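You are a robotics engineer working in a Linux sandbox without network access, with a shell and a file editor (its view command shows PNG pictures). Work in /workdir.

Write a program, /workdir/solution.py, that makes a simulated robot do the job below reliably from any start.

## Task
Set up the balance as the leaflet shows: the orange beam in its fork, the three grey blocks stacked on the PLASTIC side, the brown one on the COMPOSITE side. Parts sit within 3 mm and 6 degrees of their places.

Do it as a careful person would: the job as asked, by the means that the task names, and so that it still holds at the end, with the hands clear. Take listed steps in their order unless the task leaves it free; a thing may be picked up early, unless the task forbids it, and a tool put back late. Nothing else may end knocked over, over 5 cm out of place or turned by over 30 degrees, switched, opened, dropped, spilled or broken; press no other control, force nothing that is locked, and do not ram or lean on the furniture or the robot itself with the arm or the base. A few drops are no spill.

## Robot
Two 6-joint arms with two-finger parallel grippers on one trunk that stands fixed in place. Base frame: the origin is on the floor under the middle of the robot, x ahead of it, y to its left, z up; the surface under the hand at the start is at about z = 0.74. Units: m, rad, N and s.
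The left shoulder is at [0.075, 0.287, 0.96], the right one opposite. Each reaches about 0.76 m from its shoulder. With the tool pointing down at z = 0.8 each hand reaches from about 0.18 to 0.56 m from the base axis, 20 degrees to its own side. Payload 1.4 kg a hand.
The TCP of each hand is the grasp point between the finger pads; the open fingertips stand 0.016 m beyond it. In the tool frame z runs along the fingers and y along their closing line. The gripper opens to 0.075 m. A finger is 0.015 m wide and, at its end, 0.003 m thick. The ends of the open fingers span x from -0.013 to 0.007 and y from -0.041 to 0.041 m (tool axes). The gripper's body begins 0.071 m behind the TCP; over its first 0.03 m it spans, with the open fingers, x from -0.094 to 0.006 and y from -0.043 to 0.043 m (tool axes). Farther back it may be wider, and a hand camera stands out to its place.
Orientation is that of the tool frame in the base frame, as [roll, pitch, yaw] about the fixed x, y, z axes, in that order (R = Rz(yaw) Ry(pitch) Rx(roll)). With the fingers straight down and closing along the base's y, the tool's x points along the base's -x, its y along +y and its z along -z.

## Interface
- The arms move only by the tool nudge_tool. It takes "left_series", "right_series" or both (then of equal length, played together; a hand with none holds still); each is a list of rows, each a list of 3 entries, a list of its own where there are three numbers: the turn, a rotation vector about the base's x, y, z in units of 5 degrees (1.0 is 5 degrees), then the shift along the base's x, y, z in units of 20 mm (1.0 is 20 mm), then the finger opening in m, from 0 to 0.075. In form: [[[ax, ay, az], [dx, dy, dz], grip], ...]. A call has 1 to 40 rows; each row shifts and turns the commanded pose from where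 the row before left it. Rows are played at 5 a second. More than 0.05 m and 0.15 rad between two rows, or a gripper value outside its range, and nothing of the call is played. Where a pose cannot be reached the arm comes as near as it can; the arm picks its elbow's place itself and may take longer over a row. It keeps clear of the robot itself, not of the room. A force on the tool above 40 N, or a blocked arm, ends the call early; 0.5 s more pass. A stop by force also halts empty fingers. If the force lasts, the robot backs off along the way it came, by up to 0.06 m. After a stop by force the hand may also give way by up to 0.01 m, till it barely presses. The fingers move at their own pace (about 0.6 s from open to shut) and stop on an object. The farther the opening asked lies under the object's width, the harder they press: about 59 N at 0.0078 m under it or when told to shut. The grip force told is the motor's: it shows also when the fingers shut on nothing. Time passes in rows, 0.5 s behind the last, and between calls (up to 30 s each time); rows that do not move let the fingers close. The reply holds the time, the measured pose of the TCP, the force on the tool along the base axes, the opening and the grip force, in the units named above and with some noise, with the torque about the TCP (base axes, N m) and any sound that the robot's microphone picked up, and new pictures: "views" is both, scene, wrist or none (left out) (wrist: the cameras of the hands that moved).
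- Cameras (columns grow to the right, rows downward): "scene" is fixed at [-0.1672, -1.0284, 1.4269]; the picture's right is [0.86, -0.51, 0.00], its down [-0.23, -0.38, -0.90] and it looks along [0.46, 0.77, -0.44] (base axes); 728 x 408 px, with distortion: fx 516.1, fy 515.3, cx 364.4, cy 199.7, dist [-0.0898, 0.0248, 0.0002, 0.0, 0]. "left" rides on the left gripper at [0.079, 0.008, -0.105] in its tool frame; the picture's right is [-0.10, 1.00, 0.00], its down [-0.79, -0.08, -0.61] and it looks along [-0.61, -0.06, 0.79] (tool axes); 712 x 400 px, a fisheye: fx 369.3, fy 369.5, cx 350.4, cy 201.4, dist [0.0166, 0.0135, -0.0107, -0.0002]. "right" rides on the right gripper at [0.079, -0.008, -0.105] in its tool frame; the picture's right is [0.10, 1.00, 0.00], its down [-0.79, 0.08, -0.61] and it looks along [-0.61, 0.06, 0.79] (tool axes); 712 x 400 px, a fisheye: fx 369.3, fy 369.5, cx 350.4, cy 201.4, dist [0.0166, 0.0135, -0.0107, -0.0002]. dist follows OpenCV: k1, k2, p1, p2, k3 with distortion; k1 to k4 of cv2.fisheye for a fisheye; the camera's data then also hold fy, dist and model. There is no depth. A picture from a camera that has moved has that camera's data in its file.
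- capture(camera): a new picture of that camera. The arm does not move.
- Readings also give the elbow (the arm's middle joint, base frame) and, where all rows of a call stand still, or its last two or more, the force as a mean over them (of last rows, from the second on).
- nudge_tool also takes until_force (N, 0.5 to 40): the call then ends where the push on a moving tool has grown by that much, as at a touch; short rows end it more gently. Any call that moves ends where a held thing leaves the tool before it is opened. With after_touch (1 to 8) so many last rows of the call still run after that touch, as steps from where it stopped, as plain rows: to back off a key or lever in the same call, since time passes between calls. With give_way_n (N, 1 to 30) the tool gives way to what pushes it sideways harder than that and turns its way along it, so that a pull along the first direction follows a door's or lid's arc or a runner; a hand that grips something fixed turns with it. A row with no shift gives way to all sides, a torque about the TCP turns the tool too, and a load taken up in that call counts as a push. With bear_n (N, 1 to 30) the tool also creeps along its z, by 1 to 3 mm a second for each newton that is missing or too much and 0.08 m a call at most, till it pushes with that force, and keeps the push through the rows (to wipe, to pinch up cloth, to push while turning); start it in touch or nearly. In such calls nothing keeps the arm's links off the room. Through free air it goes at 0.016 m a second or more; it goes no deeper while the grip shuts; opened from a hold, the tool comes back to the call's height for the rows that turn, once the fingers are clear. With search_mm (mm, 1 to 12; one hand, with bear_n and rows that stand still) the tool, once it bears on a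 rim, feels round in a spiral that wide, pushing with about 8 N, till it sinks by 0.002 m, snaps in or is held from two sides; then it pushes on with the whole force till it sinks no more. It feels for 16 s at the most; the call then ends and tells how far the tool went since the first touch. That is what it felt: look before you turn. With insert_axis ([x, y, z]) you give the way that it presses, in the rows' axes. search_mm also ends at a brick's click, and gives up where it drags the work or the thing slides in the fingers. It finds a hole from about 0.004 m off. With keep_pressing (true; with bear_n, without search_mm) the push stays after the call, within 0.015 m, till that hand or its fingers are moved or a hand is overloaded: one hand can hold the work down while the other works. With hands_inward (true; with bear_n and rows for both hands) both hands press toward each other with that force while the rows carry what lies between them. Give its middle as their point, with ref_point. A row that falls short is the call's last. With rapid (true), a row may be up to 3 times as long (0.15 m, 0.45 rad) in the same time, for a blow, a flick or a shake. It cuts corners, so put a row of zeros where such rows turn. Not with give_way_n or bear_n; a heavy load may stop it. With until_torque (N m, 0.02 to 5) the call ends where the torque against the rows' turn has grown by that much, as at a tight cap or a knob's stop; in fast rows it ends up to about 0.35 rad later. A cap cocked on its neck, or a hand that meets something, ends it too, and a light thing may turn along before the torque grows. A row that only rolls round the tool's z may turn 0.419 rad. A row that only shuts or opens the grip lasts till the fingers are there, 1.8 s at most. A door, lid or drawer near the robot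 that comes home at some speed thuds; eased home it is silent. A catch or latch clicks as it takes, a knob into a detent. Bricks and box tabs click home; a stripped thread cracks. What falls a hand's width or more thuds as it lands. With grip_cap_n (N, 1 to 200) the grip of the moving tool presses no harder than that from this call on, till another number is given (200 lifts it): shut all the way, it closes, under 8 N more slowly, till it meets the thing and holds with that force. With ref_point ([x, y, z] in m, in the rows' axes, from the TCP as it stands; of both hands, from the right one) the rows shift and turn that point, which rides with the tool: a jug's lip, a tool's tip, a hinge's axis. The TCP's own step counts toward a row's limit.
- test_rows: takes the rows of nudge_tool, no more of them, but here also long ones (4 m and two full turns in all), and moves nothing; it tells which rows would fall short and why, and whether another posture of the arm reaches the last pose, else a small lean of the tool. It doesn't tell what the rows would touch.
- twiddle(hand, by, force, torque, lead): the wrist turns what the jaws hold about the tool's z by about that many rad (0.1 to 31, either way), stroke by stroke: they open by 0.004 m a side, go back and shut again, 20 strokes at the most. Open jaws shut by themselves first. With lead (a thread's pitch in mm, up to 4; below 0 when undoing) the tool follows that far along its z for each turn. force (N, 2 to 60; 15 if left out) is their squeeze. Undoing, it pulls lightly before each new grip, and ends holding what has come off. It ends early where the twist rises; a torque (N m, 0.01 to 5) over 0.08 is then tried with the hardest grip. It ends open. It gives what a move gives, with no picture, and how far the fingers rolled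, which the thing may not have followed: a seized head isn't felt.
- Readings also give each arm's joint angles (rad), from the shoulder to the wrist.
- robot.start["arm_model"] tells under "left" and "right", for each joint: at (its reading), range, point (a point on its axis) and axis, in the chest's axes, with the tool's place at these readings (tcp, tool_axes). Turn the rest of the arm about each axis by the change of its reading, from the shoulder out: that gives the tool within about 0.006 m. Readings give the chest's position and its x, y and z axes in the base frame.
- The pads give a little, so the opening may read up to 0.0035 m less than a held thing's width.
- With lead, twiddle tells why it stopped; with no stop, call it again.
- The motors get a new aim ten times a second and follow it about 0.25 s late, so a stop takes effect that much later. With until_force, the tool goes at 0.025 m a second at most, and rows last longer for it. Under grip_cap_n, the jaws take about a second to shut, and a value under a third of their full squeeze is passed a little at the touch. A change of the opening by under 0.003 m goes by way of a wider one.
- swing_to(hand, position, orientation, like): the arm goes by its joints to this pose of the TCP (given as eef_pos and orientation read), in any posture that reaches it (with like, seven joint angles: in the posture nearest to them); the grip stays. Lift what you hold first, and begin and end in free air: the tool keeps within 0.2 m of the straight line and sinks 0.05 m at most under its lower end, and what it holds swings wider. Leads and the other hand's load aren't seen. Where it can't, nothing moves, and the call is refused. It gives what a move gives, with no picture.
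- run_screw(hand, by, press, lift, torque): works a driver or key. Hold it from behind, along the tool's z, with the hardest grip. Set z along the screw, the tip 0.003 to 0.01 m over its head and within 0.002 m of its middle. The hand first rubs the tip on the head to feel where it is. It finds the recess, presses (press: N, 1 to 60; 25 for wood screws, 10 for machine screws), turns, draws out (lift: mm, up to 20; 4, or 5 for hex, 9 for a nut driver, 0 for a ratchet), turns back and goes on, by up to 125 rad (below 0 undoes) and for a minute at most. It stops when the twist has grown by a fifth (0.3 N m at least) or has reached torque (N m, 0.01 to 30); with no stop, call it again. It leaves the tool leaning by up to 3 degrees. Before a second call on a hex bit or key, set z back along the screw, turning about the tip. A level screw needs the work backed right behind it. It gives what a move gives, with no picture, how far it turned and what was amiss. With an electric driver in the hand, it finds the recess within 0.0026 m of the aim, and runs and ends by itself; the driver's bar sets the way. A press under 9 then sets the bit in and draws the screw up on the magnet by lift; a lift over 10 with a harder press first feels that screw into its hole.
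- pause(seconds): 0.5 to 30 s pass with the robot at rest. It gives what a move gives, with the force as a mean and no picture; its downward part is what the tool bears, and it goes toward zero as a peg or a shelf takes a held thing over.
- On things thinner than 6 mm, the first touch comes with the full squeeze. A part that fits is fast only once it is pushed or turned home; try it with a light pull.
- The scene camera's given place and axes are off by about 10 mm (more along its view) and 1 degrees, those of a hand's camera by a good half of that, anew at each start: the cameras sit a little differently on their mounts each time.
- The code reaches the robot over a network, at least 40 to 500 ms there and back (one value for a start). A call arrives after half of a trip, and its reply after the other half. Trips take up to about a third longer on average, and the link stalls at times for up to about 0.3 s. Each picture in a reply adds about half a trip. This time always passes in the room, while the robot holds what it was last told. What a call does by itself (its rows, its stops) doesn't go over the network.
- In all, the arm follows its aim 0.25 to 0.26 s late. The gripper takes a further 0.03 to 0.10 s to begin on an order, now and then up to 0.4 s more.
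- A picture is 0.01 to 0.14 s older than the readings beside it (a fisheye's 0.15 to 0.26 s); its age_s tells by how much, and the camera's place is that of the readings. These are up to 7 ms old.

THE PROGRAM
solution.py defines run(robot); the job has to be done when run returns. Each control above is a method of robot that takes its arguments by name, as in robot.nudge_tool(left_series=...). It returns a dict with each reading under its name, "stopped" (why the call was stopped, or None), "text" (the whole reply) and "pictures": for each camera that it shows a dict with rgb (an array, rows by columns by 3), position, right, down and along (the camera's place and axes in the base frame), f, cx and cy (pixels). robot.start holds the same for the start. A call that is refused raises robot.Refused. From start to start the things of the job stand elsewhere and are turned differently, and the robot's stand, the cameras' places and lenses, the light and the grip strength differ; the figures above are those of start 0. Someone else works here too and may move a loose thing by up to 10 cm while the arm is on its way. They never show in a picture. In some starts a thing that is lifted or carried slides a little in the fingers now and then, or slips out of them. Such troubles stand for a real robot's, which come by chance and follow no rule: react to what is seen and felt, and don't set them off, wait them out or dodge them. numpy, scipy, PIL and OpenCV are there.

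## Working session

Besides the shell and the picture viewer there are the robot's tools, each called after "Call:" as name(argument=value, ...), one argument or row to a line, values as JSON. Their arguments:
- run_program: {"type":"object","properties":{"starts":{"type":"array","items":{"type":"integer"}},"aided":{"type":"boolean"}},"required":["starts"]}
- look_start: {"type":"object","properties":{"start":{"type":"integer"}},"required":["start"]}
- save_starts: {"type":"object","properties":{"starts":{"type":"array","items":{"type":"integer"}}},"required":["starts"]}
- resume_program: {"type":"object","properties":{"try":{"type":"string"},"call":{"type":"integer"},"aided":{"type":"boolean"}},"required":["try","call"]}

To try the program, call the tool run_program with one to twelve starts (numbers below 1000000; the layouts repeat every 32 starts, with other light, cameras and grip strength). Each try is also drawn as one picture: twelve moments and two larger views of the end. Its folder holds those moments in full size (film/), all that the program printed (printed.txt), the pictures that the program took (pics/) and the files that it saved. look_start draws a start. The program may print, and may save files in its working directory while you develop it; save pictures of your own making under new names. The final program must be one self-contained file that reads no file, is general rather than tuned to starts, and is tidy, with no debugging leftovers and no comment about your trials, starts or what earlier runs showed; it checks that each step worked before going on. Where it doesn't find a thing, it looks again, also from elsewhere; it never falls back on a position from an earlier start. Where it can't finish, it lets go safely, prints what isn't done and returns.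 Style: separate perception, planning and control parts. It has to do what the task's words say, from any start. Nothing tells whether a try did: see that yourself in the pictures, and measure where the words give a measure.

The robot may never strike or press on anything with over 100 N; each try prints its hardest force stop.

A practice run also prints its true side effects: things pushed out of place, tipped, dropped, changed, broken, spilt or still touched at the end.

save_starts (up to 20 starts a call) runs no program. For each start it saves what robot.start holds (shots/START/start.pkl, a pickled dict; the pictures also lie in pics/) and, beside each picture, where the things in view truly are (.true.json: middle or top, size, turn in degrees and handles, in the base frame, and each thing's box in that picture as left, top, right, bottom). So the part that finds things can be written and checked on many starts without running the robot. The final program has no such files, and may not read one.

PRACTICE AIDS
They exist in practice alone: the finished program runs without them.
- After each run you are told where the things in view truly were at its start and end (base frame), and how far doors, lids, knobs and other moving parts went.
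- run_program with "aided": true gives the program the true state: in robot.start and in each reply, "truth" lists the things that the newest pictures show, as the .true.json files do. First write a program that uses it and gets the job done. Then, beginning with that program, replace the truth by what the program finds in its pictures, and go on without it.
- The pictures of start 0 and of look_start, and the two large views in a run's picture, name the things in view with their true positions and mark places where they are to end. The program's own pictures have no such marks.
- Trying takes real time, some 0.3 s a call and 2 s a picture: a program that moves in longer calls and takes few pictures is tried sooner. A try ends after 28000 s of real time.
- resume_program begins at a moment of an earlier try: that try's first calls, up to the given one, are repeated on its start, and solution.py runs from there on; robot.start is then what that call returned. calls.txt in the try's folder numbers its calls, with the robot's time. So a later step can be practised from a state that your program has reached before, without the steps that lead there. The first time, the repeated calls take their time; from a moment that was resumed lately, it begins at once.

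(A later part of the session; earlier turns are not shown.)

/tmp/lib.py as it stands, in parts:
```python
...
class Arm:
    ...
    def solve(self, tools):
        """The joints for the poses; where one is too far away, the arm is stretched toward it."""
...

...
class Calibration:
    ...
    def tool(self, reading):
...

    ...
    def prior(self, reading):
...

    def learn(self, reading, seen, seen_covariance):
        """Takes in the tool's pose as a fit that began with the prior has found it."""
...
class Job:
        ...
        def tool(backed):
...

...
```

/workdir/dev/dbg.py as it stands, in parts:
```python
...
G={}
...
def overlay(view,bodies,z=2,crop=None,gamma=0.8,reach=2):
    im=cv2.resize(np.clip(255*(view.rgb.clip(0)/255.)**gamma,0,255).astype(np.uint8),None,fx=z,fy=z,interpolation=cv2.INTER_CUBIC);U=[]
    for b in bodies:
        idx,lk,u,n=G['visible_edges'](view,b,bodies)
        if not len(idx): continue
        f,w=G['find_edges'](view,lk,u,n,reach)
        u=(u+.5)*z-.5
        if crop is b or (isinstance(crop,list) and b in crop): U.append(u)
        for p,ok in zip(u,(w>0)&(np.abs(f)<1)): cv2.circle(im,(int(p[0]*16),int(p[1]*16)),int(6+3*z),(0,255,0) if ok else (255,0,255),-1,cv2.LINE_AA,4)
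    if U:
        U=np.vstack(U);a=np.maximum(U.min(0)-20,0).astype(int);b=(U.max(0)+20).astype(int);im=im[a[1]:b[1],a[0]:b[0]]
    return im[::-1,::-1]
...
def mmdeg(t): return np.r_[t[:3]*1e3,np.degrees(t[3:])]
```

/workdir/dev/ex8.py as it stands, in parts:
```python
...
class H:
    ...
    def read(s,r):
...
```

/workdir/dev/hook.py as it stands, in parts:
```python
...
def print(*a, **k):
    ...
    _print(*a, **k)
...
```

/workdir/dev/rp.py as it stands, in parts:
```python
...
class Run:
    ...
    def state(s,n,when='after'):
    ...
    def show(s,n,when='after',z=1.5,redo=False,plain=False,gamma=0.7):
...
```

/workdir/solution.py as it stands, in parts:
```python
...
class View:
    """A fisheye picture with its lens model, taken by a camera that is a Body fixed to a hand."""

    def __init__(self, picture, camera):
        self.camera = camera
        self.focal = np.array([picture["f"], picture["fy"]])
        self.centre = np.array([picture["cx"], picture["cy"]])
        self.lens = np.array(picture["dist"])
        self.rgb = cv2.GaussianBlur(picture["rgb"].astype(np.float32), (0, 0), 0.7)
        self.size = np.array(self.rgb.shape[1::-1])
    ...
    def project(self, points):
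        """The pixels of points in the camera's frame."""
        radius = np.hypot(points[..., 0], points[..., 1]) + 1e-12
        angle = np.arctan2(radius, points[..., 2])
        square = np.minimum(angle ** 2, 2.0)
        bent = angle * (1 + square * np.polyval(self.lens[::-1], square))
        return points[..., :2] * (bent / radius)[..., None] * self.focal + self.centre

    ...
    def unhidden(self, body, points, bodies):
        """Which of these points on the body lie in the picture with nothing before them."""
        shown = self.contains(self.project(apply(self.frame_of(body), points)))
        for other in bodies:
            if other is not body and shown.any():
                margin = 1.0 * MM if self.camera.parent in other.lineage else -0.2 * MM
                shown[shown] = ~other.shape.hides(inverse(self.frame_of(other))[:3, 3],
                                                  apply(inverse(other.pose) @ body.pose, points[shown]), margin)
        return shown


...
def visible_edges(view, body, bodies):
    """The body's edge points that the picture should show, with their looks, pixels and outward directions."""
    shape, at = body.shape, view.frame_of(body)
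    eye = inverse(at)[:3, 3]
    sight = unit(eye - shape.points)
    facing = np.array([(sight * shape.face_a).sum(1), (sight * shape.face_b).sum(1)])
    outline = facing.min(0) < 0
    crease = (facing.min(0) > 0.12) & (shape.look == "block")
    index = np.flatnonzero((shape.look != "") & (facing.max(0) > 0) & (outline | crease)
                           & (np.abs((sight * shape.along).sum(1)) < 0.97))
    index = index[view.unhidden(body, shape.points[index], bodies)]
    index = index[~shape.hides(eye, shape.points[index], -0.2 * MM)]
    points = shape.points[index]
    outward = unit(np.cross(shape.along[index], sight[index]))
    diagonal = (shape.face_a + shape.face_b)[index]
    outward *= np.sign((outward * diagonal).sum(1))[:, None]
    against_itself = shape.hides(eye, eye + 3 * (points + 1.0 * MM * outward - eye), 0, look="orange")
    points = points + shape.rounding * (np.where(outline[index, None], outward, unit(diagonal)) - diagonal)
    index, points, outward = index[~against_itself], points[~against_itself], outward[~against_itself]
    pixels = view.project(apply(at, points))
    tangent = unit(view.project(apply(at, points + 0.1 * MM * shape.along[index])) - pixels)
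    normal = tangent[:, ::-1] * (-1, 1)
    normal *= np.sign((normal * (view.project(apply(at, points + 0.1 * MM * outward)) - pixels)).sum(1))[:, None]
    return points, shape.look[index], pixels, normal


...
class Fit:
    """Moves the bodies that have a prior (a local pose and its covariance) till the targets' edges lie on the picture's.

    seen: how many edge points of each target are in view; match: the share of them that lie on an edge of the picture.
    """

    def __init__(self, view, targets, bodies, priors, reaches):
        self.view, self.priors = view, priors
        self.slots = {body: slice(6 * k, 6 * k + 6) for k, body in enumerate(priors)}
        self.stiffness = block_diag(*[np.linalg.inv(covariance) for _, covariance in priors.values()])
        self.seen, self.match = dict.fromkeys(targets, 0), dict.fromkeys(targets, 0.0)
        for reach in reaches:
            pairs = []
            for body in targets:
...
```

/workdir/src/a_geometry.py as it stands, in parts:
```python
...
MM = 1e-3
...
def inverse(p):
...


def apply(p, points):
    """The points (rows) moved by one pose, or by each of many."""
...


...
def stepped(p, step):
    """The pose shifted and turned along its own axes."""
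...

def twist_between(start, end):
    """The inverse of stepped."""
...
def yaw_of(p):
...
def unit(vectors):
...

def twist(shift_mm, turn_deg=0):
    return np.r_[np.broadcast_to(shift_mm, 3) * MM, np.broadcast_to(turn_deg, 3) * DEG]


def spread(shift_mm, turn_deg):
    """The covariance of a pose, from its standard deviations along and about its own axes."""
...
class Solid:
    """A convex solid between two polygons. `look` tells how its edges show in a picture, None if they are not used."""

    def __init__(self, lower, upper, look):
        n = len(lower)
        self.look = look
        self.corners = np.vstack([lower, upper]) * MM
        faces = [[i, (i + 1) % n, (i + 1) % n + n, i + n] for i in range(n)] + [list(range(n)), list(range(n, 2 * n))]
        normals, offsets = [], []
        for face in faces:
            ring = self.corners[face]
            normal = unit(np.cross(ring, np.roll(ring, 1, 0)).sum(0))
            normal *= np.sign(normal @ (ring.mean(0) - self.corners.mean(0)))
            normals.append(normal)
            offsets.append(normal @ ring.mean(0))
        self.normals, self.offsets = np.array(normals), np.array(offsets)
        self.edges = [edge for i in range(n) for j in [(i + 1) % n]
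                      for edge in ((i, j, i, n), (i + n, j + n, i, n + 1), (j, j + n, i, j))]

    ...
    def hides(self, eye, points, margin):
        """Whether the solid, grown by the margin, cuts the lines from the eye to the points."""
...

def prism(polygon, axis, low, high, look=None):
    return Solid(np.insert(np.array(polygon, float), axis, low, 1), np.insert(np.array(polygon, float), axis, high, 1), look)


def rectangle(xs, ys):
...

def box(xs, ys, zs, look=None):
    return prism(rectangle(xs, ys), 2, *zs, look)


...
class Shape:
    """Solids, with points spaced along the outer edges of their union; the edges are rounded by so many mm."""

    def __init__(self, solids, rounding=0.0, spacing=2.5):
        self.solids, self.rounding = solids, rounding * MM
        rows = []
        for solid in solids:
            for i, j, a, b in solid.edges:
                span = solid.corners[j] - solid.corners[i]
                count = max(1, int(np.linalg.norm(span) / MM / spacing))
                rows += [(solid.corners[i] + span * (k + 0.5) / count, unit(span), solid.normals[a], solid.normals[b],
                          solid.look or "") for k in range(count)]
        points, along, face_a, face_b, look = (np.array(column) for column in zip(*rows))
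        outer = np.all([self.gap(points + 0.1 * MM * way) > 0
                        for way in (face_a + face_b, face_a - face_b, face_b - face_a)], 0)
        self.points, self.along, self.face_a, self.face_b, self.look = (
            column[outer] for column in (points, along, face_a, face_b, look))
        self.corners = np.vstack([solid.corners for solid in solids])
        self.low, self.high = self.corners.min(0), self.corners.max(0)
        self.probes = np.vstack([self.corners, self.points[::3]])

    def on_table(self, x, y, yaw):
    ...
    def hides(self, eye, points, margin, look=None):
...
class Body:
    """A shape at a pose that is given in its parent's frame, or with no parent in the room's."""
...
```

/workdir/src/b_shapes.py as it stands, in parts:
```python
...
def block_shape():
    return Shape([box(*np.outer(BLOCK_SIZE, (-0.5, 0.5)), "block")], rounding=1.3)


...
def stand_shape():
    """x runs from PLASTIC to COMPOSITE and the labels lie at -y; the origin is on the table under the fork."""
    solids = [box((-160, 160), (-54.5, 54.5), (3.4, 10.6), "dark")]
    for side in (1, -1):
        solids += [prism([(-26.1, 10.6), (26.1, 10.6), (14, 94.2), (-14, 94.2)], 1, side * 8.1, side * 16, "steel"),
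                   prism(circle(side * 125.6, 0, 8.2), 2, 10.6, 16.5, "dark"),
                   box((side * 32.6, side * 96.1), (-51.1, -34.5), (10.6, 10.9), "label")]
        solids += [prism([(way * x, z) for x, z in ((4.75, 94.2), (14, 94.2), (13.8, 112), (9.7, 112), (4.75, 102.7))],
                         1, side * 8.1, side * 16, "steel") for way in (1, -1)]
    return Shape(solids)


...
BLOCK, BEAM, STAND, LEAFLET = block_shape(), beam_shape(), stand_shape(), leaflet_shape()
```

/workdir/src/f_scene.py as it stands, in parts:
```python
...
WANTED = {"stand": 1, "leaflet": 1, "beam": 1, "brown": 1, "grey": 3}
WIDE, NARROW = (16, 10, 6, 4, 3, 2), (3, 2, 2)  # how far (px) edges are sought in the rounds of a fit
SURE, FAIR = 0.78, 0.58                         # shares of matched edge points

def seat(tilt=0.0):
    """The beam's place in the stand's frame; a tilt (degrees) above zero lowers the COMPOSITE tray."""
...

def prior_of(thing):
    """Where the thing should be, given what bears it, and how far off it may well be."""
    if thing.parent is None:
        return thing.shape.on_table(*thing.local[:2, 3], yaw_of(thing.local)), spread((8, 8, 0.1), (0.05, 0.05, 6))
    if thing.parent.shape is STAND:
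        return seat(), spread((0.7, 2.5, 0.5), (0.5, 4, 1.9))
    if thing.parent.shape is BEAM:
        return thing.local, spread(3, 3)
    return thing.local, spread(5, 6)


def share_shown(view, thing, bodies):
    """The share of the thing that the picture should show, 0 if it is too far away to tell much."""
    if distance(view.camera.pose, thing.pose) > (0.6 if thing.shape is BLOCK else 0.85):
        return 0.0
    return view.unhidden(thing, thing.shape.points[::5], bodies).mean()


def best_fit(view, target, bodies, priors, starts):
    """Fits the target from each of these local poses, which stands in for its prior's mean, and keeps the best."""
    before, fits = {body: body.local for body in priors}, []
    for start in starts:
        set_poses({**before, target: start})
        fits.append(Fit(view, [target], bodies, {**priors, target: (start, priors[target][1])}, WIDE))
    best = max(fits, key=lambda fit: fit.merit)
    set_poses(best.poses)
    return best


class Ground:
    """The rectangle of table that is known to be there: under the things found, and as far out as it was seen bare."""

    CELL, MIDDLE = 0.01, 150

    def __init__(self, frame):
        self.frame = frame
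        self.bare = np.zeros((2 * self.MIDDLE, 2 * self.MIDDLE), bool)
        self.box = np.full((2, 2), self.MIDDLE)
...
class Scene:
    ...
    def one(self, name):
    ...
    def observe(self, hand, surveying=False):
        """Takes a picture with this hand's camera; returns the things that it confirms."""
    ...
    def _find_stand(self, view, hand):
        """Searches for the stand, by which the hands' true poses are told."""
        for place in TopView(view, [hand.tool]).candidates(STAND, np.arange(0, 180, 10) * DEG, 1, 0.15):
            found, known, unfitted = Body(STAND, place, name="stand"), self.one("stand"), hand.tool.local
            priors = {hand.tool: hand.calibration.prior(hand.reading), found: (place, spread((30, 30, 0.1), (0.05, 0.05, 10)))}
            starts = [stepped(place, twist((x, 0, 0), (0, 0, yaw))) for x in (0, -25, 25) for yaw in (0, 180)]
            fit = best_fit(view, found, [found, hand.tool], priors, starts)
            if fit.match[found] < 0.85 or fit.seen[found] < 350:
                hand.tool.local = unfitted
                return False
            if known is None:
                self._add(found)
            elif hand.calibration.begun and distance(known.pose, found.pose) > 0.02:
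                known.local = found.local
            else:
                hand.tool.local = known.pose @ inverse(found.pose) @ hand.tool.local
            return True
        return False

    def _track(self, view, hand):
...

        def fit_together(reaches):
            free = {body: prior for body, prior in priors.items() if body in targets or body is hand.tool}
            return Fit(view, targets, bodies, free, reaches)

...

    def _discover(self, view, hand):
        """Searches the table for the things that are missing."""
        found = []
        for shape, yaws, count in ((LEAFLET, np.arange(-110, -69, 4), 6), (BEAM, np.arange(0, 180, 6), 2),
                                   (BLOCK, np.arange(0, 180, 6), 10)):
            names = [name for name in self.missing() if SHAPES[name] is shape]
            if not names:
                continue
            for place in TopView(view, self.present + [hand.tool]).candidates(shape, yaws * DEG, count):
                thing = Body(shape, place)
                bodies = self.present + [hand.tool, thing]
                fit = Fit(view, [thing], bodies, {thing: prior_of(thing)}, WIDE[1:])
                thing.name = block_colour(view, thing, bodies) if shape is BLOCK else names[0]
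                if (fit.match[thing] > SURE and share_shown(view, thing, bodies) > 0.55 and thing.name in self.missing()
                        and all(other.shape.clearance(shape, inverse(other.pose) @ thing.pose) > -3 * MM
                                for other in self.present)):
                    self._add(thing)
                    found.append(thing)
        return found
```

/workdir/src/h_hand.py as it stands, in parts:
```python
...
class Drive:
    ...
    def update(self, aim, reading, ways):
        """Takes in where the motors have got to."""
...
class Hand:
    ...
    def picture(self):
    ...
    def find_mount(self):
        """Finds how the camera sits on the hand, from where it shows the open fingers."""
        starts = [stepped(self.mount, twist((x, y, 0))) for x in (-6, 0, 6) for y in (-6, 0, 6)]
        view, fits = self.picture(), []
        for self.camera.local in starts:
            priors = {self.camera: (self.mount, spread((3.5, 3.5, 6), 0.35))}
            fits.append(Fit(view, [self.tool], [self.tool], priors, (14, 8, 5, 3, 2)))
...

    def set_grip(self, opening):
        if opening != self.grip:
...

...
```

View /tmp/b.png

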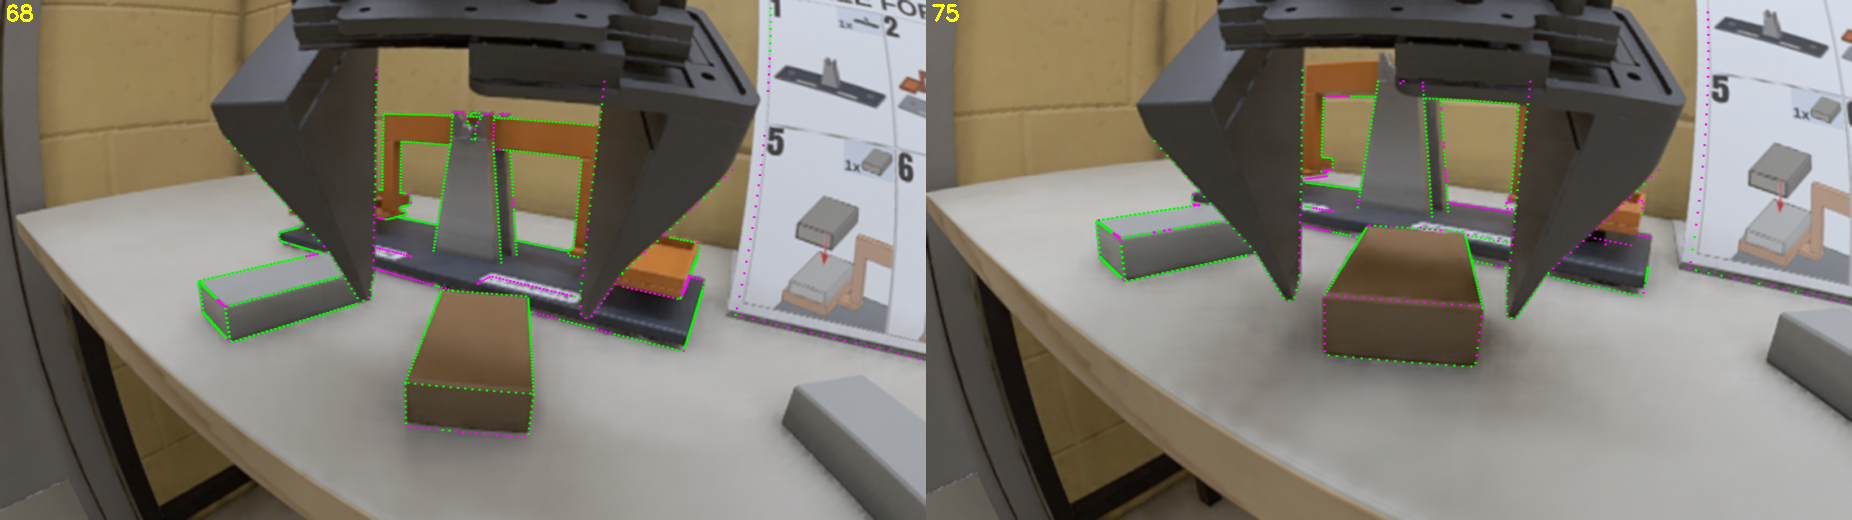

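```bash
cd /workdir && cat > dev/z.py <<'E'
from rp import *
# z.py RUN n x0,y0,x1,y1 zoom [p]   (coordinates in the upright picture, z=1)
ims=[]
a=sys.argv[1:]
while a:
    R=Run(a[0]);n=int(a[1]);x0,y0,x1,y1=eval(a[2]);z=int(a[3]);o=a[4];a=a[5:]
    im=R.show(n,z=z,plain='p' in o,redo='r' in o,gamma=0.55)[y0*z:y1*z,x0*z:x1*z];ims.append(im)
W=max(i.shape[1] for i in ims);cv2.imwrite('/tmp/a.png',np.vstack([np.pad(i,((0,4),(0,W-i.shape[1]),(0,0))) for i in ims])[...,::-1])
E
python dev/z.py 012_start10 68 200,170,560,290 4 r 012_start10 85 160,250,460,400 4 p 012_start2 75 100,200,560,400 3 r
```

```text
(no output)
```

View /tmp/a.png

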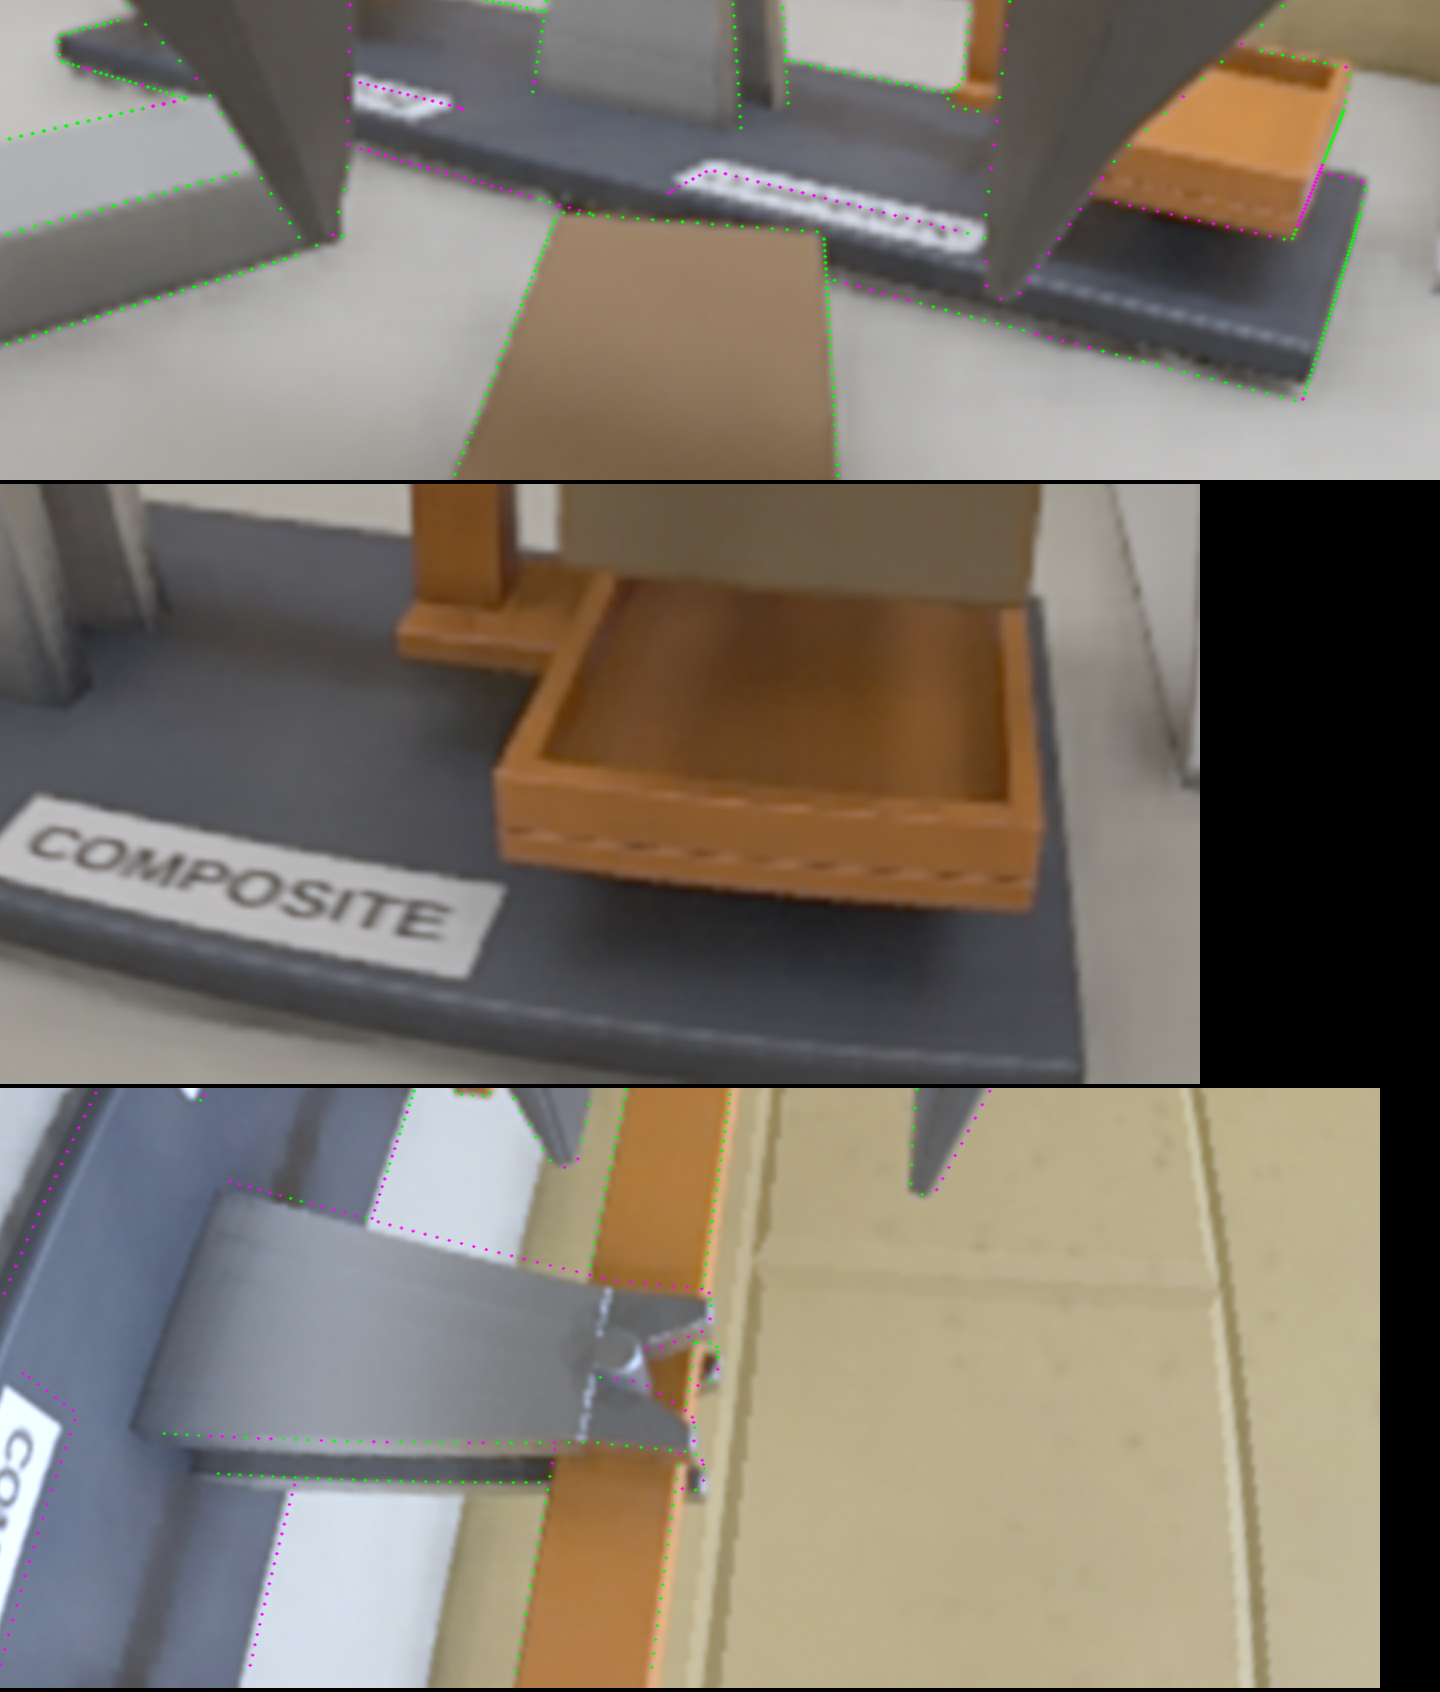

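```bash
cd /workdir && cat > src/c_camera.py <<'E'


# ======================================================================================================================
# Perception: fitting the known shapes to the edges in a hand camera's picture
# ======================================================================================================================

NEUTRAL = 160  # the level to which the table's colour is brought in all three channels


class View:
    """A fisheye picture with its lens model, taken by a camera that is a Body fixed to a hand."""

    def __init__(self, picture, camera):
        self.camera = camera
        self.focal = np.array([picture["f"], picture["fy"]])
        self.centre = np.array([picture["cx"], picture["cy"]])
        self.lens = np.array(picture["dist"])
        self.rgb = cv2.GaussianBlur(picture["rgb"].astype(np.float32), (0, 0), 0.7)
        self.size = np.array(self.rgb.shape[1::-1])
        sample = self.rgb[::4, ::4].reshape(-1, 3) + 1
        bright = sample[sample[:, 1] >= 0.6 * np.percentile(sample[:, 1], 90)]
        blueness = bright[:, 2] / bright[:, 0]
        self.rgb *= NEUTRAL / np.median(bright[blueness >= np.percentile(blueness, 60)], 0)
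        spots = np.random.default_rng(0).uniform(0, self.size, (500, 2))
        grain = self.rises(spots, np.tile((1.0, 0.0), (500, 1)), np.full(500, "plain"), 2)[1]
        self.faintest = max(0.7, 3.5 * np.percentile(grain, 35))

    def project(self, points):
        """The pixels of points in the camera's frame."""
        radius = np.hypot(points[..., 0], points[..., 1]) + 1e-12
        angle = np.arctan2(radius, points[..., 2])
        square = np.minimum(angle ** 2, 2.0)
        bent = angle * (1 + square * np.polyval(self.lens[::-1], square))
        return points[..., :2] * (bent / radius)[..., None] * self.focal + self.centre

    def frame_of(self, body):
        return inverse(self.camera.pose) @ body.pose

    def contains(self, pixels, border=4):
        return ((pixels > border) & (pixels < self.size - 1 - border)).all(-1)

    def colours(self, pixels):
        pixels = pixels.astype(np.float32)
        return cv2.remap(self.rgb, pixels[..., 0], pixels[..., 1], cv2.INTER_LINEAR, borderMode=cv2.BORDER_REPLICATE)

    def rises(self, pixels, normals, looks, reach):
        """Offsets (px) along each outward normal, and how much the picture there looks like such an edge."""
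        offsets = np.arange(-reach - 1, reach + 1.01, 0.5)
        line = pixels[:, None] + offsets[None, :, None] * normals[:, None]
        profile = np.mean([self.colours(line + k * normals[:, None, ::-1] * (-1, 1)) for k in (-3, -1.5, 0, 1.5, 3)], 0)
        red, green, blue = np.moveaxis(profile, 2, 0)
        channels = np.array([profile.mean(2), red - blue, (red - green) / (red + green + 20)])
        shade, warmth, orange = (channels[..., 3:] - channels[..., :-3]) / 1.5
        rise = np.hypot(shade, 1.5 * warmth)
        by_look = {"orange": rise * (orange < -0.008), "dark": shade, "white": -shade, "page": warmth - shade}
        return (offsets[3:] + offsets[:-3]) / 2, np.select([looks[:, None] == look for look in by_look], list(by_look.values()), rise)

    def edges(self, pixels, normals, looks, reach):
        """The offsets (px) of the strongest edges along each normal, and how much each counts."""
        offsets, rise = self.rises(pixels, normals, looks, reach)
        middle = rise[:, 1:-1]
        peaks = middle * ((middle > rise[:, :-2]) & (middle >= rise[:, 2:]) & (middle > self.faintest))
        best = np.argsort(-peaks, 1)[:, :2 + reach // 5]
        before, top, after = (np.take_along_axis(rise, best + k, 1) for k in range(3))
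        found = offsets[best + 1] + 0.25 * np.clip((before - after) / np.minimum(before - 2 * top + after, -1e-6), -1, 1)
        return found, np.sqrt(np.clip(np.take_along_axis(peaks, best, 1) / 8, 0, 1))

    def unhidden(self, body, points, bodies):
        """Which of these points on the body lie in the picture with nothing before them."""
        shown = self.contains(self.project(apply(self.frame_of(body), points)))
        for other in bodies:
            if other is not body and shown.any():
                margin = 1.0 * MM if self.camera.parent in other.lineage else -0.2 * MM
                shown[shown] = ~other.shape.hides(inverse(self.frame_of(other))[:3, 3],
                                                  apply(inverse(other.pose) @ body.pose, points[shown]), margin)
        return shown


def visible_edges(view, body, bodies):
    """The body's edge points that the picture should show, with their looks, pixels and outward directions."""
    shape, at = body.shape, view.frame_of(body)
    eye = inverse(at)[:3, 3]
    sight = unit(eye - shape.points)
    facing = np.array([(sight * shape.face_a).sum(1), (sight * shape.face_b).sum(1)])
    outline = facing.min(0) < 0
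    crease = (facing.min(0) > 0.12) & (shape.look == "plain")
    index = np.flatnonzero((shape.look != "") & (facing.max(0) > 0) & (outline | crease)
                           & (np.abs((sight * shape.along).sum(1)) < 0.97))
    index = index[view.unhidden(body, shape.points[index], bodies)]
    index = index[~shape.hides(eye, shape.points[index], -0.1 * MM)]
    points = shape.points[index]
    outward = unit(np.cross(shape.along[index], sight[index]))
    diagonal = (shape.face_a + shape.face_b)[index]
    outward *= np.sign((outward * diagonal).sum(1))[:, None]
    against_itself = shape.hides(eye, eye + 3 * (points + 1.0 * MM * outward - eye), 0, look="orange")
    points = points + shape.rounding[index, None] * (np.where(outline[index, None], outward, unit(diagonal)) - diagonal)
    index, points, outward = index[~against_itself], points[~against_itself], outward[~against_itself]
    pixels = view.project(apply(at, points))
    tangent = unit(view.project(apply(at, points + 0.1 * MM * shape.along[index])) - pixels)
    normal = tangent[:, ::-1] * (-1, 1)
    normal *= np.sign((normal * (view.project(apply(at, points + 0.1 * MM * outward)) - pixels)).sum(1))[:, None]
    return points, shape.look[index], pixels, normal


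class Fit:
    """Moves the bodies that have a prior (a local pose and its covariance) till the targets' edges lie on the picture's.

    With `guesses`, it first tries that many random draws from the priors and goes on from the best.
    seen: how many edge points of each target are in view; match: the share of them that lie on an edge of the picture.
    """

    SEARCH, REFINE = (24, (6, 6, 4, 4, 2.5, 2.5, 1.5, 1.5, 1, 1)), (4, (1.5, 1, 0.7, 0.7))  # reach and tolerances (px)

    def __init__(self, view, targets, bodies, priors, guesses=0):
        self.view, self.targets, self.bodies, self.priors = view, targets, bodies, priors
        self.slots = {body: slice(6 * k, 6 * k + 6) for k, body in enumerate(priors)}
        self.stiffness = block_diag(*[np.linalg.inv(covariance) for _, covariance in priors.values()])
        if guesses:
            self._round(*self.SEARCH, guesses)
        for _ in range(2):
            self._round(*self.REFINE, 0)
        self.poses = {body: body.local for body in priors}

    def _linearised(self, body, reach):
        """For each edge point: its shift (px) by each free pose, its size (px per m), and the edges found near it."""
        view = self.view
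        points, looks, pixels, normals = visible_edges(view, body, self.bodies)
        placed = apply(view.frame_of(body), points)
        pull = np.stack([((view.project(placed + 1e-5 * axis) - pixels) * normals).sum(1) / 1e-5 for axis in np.eye(3)], 1)
        slopes = np.zeros((len(points), len(self.stiffness)))
        for node, slot in self.slots.items():
            frame = view.frame_of(node)
            own = pull @ frame[:3, :3]
            sign = (node in body.lineage) - (node in view.camera.lineage)
            slopes[:, slot] = sign * np.c_[own, np.cross(apply(inverse(frame), placed), own)]
        edges = view.edges(pixels, normals, looks, reach) if len(points) else np.zeros((2, 0, 2 + reach // 5))
        return slopes, np.linalg.norm(pull, axis=1), *edges

    def _round(self, reach, tolerances, guesses):
        parts = [self._linearised(body, reach) for body in self.targets]
        slopes, size, found, weights = (np.concatenate(column) for column in zip(*parts))
        squares = np.einsum("ni,nj->nij", slopes, slopes).reshape(len(slopes), self.stiffness.size)
        strayed = np.concatenate([twist_between(mean, body.local) for body, (mean, _) in self.priors.items()])
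        draws = np.random.default_rng(0).multivariate_normal(-strayed, np.linalg.inv(self.stiffness), guesses)
        steps = np.vstack([0 * strayed, draws])
        finest = np.where(np.arange(len(steps)) % 2, 9, 2)[:, None]
        for tolerance in tolerances:
            scale = np.hypot(np.minimum(tolerance, finest), 0.15 * MM * size)
            miss = np.float32(found - (steps @ slopes.T)[..., None])
            near = np.float32(weights) * np.exp(np.float32(-0.5 / scale ** 2)[..., None] * miss ** 2)
            trust = 1 / (near.sum(2) + 0.3) / scale ** 2
            hessian = self.stiffness + ((trust * near.sum(2)) @ squares).reshape(-1, *self.stiffness.shape)
            gradient = (trust * (near * miss).sum(2)) @ slopes - (steps + strayed) @ self.stiffness
            steps = steps + np.linalg.solve(hessian, gradient[..., None])[..., 0]
        merits = np.sqrt(near.max(2)).sum(1) - np.einsum("ki,ij,kj->k", steps + strayed, self.stiffness, steps + strayed)
        best = merits.argmax()
        for body, slot in self.slots.items():
            body.local = stepped(body.local, steps[best, slot])
        self.covariance = {body: np.linalg.inv(hessian[best])[slot, slot] for body, slot in self.slots.items()}
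        hits = ((weights > 0) & (np.abs(miss[best]) < 0.8 + 0.3 * MM * size[:, None])).any(1)
        self.seen = {body: len(part[0]) for body, part in zip(self.targets, parts)}
        self.match = {body: part.sum() / max(len(part), 1)
                      for body, part in zip(self.targets, np.split(hits, np.cumsum(list(self.seen.values()))))}
        self.merit = hits.sum() - 0.4 * len(hits)


def set_poses(poses):
    for body, local in poses.items():
        body.local = local
E
python - <<'E'
import re
p='/workdir/src/a_geometry.py';s=open(p).read()
s=s.replace('''    def __init__(self, lower, upper, look):
        n = len(lower)
        self.look = look
''','''    def __init__(self, lower, upper, look, rounding=0.0):
        n = len(lower)
        self.look, self.rounding = look, rounding * MM
''')
s=s.replace('''def prism(polygon, axis, low, high, look=None):
    return Solid(np.insert(np.array(polygon, float), axis, low, 1), np.insert(np.array(polygon, float), axis, high, 1), look)''','''def prism(polygon, axis, low, high, look=None, rounding=0.0):
    return Solid(*(np.insert(np.array(polygon, float), axis, level, 1) for level in (low, high)), look, rounding)''')
s=s.replace('''def box(xs, ys, zs, look=None):
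    return prism(rectangle(xs, ys), 2, *zs, look)''','''def box(xs, ys, zs, look=None, rounding=0.0):
    return prism(rectangle(xs, ys), 2, *zs, look, rounding)''')
s=s.replace('''outer edges of their union; the edges are rounded by so many mm."""

    def __init__(self, solids, rounding=0.0, spacing=2.5):
        self.solids, self.rounding = solids, rounding * MM''','''outer edges of their union."""

    def __init__(self, solids, spacing=2.5):
        self.solids = solids''')
s=s.replace('''solid.look or "") for k in range(count)]
        points, along, face_a, face_b, look = (''','''solid.look or "", solid.rounding) for k in range(count)]
        points, along, face_a, face_b, look, rounding = (''')
s=s.replace('''self.face_b, self.look = (
            column[outer] for column in (points, along, face_a, face_b, look))''','''self.face_b, self.look, self.rounding = (
            column[outer] for column in (points, along, face_a, face_b, look, rounding))''')
s=s.replace('''def twist(shift_mm''','''def carried_over(covariance, frame):
    """A pose's covariance as it is for another frame that rides along with it."""
    slopes = np.array([twist_between(frame, stepped(np.eye(4), 1e-5 * step) @ frame) for step in np.eye(6)]).T / 1e-5
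    return slopes @ covariance @ slopes.T


def twist(shift_mm''')
open(p,'w').write(s)
p='/workdir/src/b_shapes.py';s=open(p).read()
s=s.replace('''"block")], rounding=1.3)''','''"plain", 1.3)])''').replace('"steel"','"plain"')
s=s.replace('''    solids = [box((-160, 160), (-54.5, 54.5), (3.4, 10.6), "dark")]''','''    solids = [box((-160, 160), (-54.5, 54.5), (3.4, 10.6), "dark"), box((-160, 160), (-54.5, 54.5), (0, 3.5))]''')
s=s.replace('''(10.6, 10.9), "label")''','''(10.75, 11), "white")''')
open(p,'w').write(s)
p='/workdir/src/h_hand.py';s=open(p).read()
a=s.index("        starts = [stepped(self.mount");b=s.index("    def set_grip")
s=s[:a]+'''        Fit(self.picture(), [self.tool], [self.tool], {self.camera: (self.mount, spread((3.5, 3.5, 6), 0.35))}, 200)

'''+s[b:]
open(p,'w').write(s)
p='/workdir/src/f_scene.py';s=open(p).read()
s=s.replace('''WIDE, NARROW = (16, 10, 6, 4, 3, 2), (3, 2, 2)  # how far (px) edges are sought in the rounds of a fit
SURE, FAIR = 0.78, 0.58                         # shares''','''SURE, FAIR = 0.8, 0.6  # shares''')
a=s.index("def prior_of");b=s.index("def share_shown")
s=s[:a]+'''def prior_of(thing, doubted=False):
    """Where the thing should be, given what bears it, and how far off it may well be; more so once it is doubted."""
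    if thing.parent is None:
        return thing.shape.on_table(*thing.local[:2, 3], yaw_of(thing.local)), spread((6, 6, 0.1), (0.05, 0.05, 5))
    if thing.parent.shape is STAND:
        return seat(), spread((0.7, 2.5, 0.5), (0.5, 4, 1.9))
    if thing.parent.shape is BEAM:
        return thing.local, spread(4, 4) if doubted else spread(1.2, 1.2)
    return thing.local, carried_over(spread((5, 1, 5), (1.5, 6, 1.5)) if doubted else spread(0.7, 0.7), thing.local)


'''+s[b:]
a=s.index("def best_fit");b=s.index("class Ground")
s=s[:a]+s[b:]
a=s.index("            found, known, unfitted");b=s.index("            if known is None")
s=s[:a]+'''            found, known, unfitted, fits = Body(STAND, place, name="stand"), self.one("stand"), hand.tool.local, []
            for x, yaw in itertools.product((0, -25, 25), (0, 180)):
                found.local, hand.tool.local = stepped(place, twist((x, 0, 0), (0, 0, yaw))), unfitted
                priors = {hand.tool: hand.calibration.prior(hand.reading), found: (found.local, spread((12, 12, 0.1), (0.05, 0.05, 6)))}
                fits += [Fit(view, [found], [found, hand.tool], priors, 60) for _ in range(2)]
            fit = max(fits, key=lambda fit: fit.merit)
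            set_poses(fit.poses)
            if fit.match[found] < SURE or fit.seen[found] < 350:
                hand.tool.local = unfitted
                return False
'''+s[b:]
a=s.index("        def fit_together");b=s.index("    def _discover")
s=s[:a]+'''        def fit_together(guesses):
            free = {body: prior for body, prior in priors.items() if body in targets or body is hand.tool}
            return Fit(view, targets, bodies, free, guesses)

        matches = fit_together(100).match if targets else {}
        for thing in sorted(targets, key=lambda thing: len(thing.lineage)):
            if thing in priors and (matches[thing] < SURE or thing.parent is None):
                thing.local = before[thing]
                priors[thing] = prior_of(thing, doubted=True)
                matches[thing] = Fit(view, [thing], bodies, {thing: priors[thing]}, 200).match[thing]
            if matches[thing] < FAIR:
                thing.local = before[thing]
                targets.remove(thing)
                thing.lost = thing in priors and thing.parent is None and share_shown(view, thing, bodies) > 0.6
        if all(hand.tool in thing.lineage for thing in targets):
            hand.tool.local = before[hand.tool]
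            return targets
        covariance = fit_together(0).covariance[hand.tool]
        hand.calibration.learn(hand.reading, hand.tool.local, covariance)
        return targets

'''+s[b:]
s=s.replace("{thing: prior_of(thing)}, WIDE[1:])","{thing: prior_of(thing)}, 40)")
open(p,'w').write(s)
p='/workdir/dev/dbg.py';s=open(p).read()
s=s.replace("f,w=G['find_edges'](view,lk,u,n,reach)","f,w=view.edges(u,n,lk,reach);ok=((w>0)&(np.abs(f)<1)).any(1)").replace("zip(u,(w>0)&(np.abs(f)<1))","zip(u,ok)")
open(p,'w').write(s)
E
cat > dev/re.py.tmp <<'E'
E
rm dev/re.py.tmp
cat > dev/r2.py <<'E'
"""re-run the looks one by one from their logged 'before' state"""
from rp import *
np.set_printoptions(precision=1,suppress=True,linewidth=250,formatter={'float':lambda x:f'{x:4.1f}'})
M={};_f=Fit.__init__
def g(s,*a,**k): _f(s,*a,**k);M.update({b:(s.match[b],s.seen[b]) for b in s.match})
Fit.__init__=g
R=Run(sys.argv[1]);lo,hi=eval(sys.argv[2])
for o in R.obs:
    if lo<=o['n']<=hi:
        sc,h=R.state(o['n'],'before');p=h.tool.local;M.clear();t0=time.time();seen=sc.observe(h);be=sc.one('beam')
        print(o['n'],o['side'][0],mmdeg(twist_between(p,h.tool.local)),' '.join(f"{t.name[:2]}{'' if t in seen else '?'}{'LOST' if t.lost else ''}:{M[t][0]:.2f}/{M[t][1]}" for t in sc.things if t in M),f'{time.time()-t0:.1f}s',mmdeg(twist_between(seat(),be.local)) if be in seen and be.parent and be.parent.name=='stand' else '')
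E
python dev/r2.py 012_start10 0,125; python dev/r2.py 012_start2 40,95
```

```text
6 l [29.2 28.4 -1.8 -0.2 -3.1 -0.8] st:0.91/568 be:0.98/264 br:1.00/160 gr:0.95/186 gr:0.96/186 5.2s 
8 l [-0.6 -1.5 -2.4  0.0  0.3 -0.1] st:0.99/187 be:1.00/434 br:0.96/186 gr:0.97/180 gr:0.97/181 le:0.96/103 2.9s 
10 l [-2.5 -2.8  1.7 -0.4  0.3  0.3] st:1.00/104 be:1.00/452 br:0.93/124 gr:0.96/113 gr:0.96/113 gr:0.98/186 1.9s 
13 r [ 2.1 -3.3  2.8 -0.1  0.2 -3.9] st:0.90/586 gr:0.97/118 1.8s 
15 r [-2.6 -0.6 -2.6  0.7  0.0  0.1] st:0.91/588 br:0.96/186 gr:0.97/186 gr:0.97/186 gr:0.94/102 0.6s 
17 r [-1.6 -0.1  0.5  0.3 -0.2 -0.0] st:0.88/458 be:1.00/411 br:1.00/142 gr:0.95/186 gr:0.95/186 gr:0.99/142 0.9s 
21 l [-3.4 -3.2 -3.5  0.8  0.6 -0.2] be:1.00/394 0.4s 
25 l [-0.1 -0.3 -0.1  0.1  0.1 -0.0] be:0.99/362 0.3s 
29 l [-0.3  0.1 -0.7  0.0  0.2 -0.0] be:1.00/273 0.3s 
33 l [ 0.1 -0.2 -0.0 -0.0  0.0  0.0] be:1.00/302 0.2s 
37 l [ 0.0 -0.0  0.0  0.0  0.0  0.0] be:1.00/284 0.1s 
40 l [-1.4  3.1  3.7 -0.3 -0.2  0.6] st:0.94/519 be:0.98/284 0.2s 
44 l [-0.2  0.2 -0.0 -0.2 -0.1  0.1] st:0.98/487 be:0.98/284 0.3s 
47 l [-0.1  0.1 -0.8 -0.1 -0.0  0.1] st:0.98/475 be:0.99/284 0.3s 
50 l [-0.4 -0.3 -0.5 -0.1  0.0  0.1] st:0.97/383 be:0.95/271 0.2s 
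55 l [-0.1  0.6 -0.4  0.0 -0.0 -0.0] st:0.99/343 be:0.97/258 gr:0.88/41 gr:0.88/41 0.3s 
59 l [ 0.7 -0.0  0.4  0.1 -0.0 -0.0] st:0.97/427 be:0.94/338 0.2s [-0.3 -0.9  0.5  0.5 -0.1  0.2]
64 r [ 0.6 -1.8 -0.9  0.4  1.1  0.1] st:0.93/364 be:0.94/251 br:0.89/142 gr:0.97/146 gr:0.97/146 0.6s [ 2.1 -3.3  1.4 -0.2 -0.2 -0.2]
68 r [ 4.5  1.7 -1.9  0.2 -0.5  0.5] st:0.91/357 be:0.96/270 br:0.96/142 gr:0.97/146 gr:0.97/146 0.5s [ 2.0 -2.9  1.5  0.2 -0.2 -0.1]
72 r [ 7.3  3.7 -4.8  0.0 -0.4  0.3] st:0.92/287 be:0.84/150 br:0.96/138 gr:0.98/120 gr:0.99/120 0.5s [ 0.1  1.6 -0.2  0.2  0.2  2.8]
75 r [ 7.3  1.0 -3.5 -0.1 -0.4  0.3] st:0.89/284 be:0.85/120 br:0.79/136 gr:0.98/122 gr:0.97/122 0.5s [-0.8  4.3 -0.7 -0.1  0.5  3.8]
80 r [ 1.4  0.1  1.6  0.0  0.3  0.1] st:0.83/326 be:0.76/156 br:0.99/106 gr:0.90/181 gr:0.90/181 0.5s [-0.3  1.1  0.9 -0.5 -0.2  0.5]
82 r [ 0.7  4.5  1.6 -0.5 -1.3  0.2] st:0.94/388 be:0.98/399 br:0.95/103 0.4s [ 0.7 -0.9  1.2  0.4  0.0  0.3]
85 r [-1.2 -0.7  0.5 -0.2 -0.3  0.0] st:0.97/436 be:0.89/302 br:0.94/103 0.3s [ 0.7 -0.5  0.3  0.4  0.1  0.4]
90 r [-1.0 -1.3  1.0  0.1 -0.2 -0.0] st:0.98/431 be:0.99/264 br:0.89/107 0.3s [ 0.9 -0.8  0.4  0.3  0.4  0.4]
95 r [-0.2 -0.5  0.4 -0.1 -0.1 -0.1] st:0.98/459 be:0.98/263 br:0.95/107 0.3s [ 0.9 -0.6  0.3  0.3  2.2  0.2]
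100 r [-1.0 -0.9  0.4  0.1 -0.1 -0.0] st:0.97/433 be:0.97/263 br:0.89/65 0.3s [ 0.7 -0.8  0.4  0.4  0.5 -0.0]
105 r [-0.2  0.2  0.7 -0.2 -0.1 -0.0] st:0.98/420 be:0.98/263 br:0.68/110 0.4s [ 0.6 -0.8  0.3  0.4  0.5  0.1]
110 r [ 0.6  3.2 -0.4 -0.3 -0.3 -0.2] st:0.96/456 be:1.00/275 br:0.98/106 0.3s [ 1.0 -1.1  0.5  0.3  0.6  0.1]
113 r [-0.5  0.5  0.1  0.1 -0.0  0.0] st:0.97/458 be:0.99/279 br:0.96/105 0.4s [ 0.7 -0.8  0.3  0.3  0.5  0.1]
118 r [-2.1 -0.2 -0.6 -0.1 -0.3  0.0] st:0.97/457 be:1.00/285 br:0.84/92 0.3s [ 0.8 -0.8  0.4  0.3  0.6  0.1]
123 r [-1.2 -2.0  1.2  0.1 -0.1  0.1] st:0.97/454 be:1.00/271 br:0.95/107 0.3s [ 0.9 -0.7  0.3  0.3  1.0  0.2]
42 l [ 1.2 -3.1  0.5 -0.3  0.6  0.0] st:0.95/463 be:0.96/117 1.3s 
45 l [-2.9  0.8 -0.5 -0.2 -0.3 -0.1] st:0.94/418 be:0.92/117 1.0s 
47 l [-1.4 -0.1 -0.2 -1.1 -0.1 -0.4] st:0.93/417 be:0.94/117 1.0s 
50 l [-0.0  0.3  0.8 -0.2  0.1  0.1] st:0.97/396 be:0.96/117 1.0s 
52 l [ 0.3  0.7  0.8 -0.2  0.1 -0.1] st:0.99/303 be:0.90/106 1.0s 
57 l [ 0.3  0.7  0.7 -0.4 -0.0 -0.2] st:0.97/294 be:0.96/98 1.1s 
62 l [ 0.8  0.2  0.5 -0.2 -0.1 -0.1] st:0.97/296 be:0.99/84 1.1s 
67 l [ 1.1  0.6  1.3 -0.3  0.2 -0.1] st:0.97/297 be:0.95/86 1.0s 
70 l [ 1.8 -0.8  0.3 -0.2  0.1  0.1] st:0.91/334 be:0.97/119 1.1s [-0.4  0.4  0.2  0.1 -0.0 -0.3]
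75 r [ 0.3 -3.1  4.1  0.9 -0.2 -0.4] st:0.96/366 gr:0.97/91 be:0.97/133 1.2s [ 1.3 -2.4  1.2  0.3  0.1 -0.3]
79 r [-1.0 -0.9  3.8  0.1 -3.5  0.0] st:0.93/325 gr:1.00/55 be:0.97/119 1.3s [-0.0  0.4  0.3  0.1  0.2  0.4]
84 r [ 2.2  0.1  1.9  0.2 -2.1 -0.1] st:0.92/317 gr:0.81/72 be:0.99/119 1.2s [ 0.2 -0.5  0.5 -0.0  0.2  0.1]
87 r [ 1.4 -0.2  1.5  0.0 -0.1  0.0] st:0.90/321 gr:0.97/60 be:1.00/118 1.1s [ 0.0  0.1  0.5 -0.0  0.2  0.3]
92 r [-0.3  4.8 -1.7 -0.4 -0.5 -0.4] st:0.61/258 be?:0.35/85 0.9s 
```

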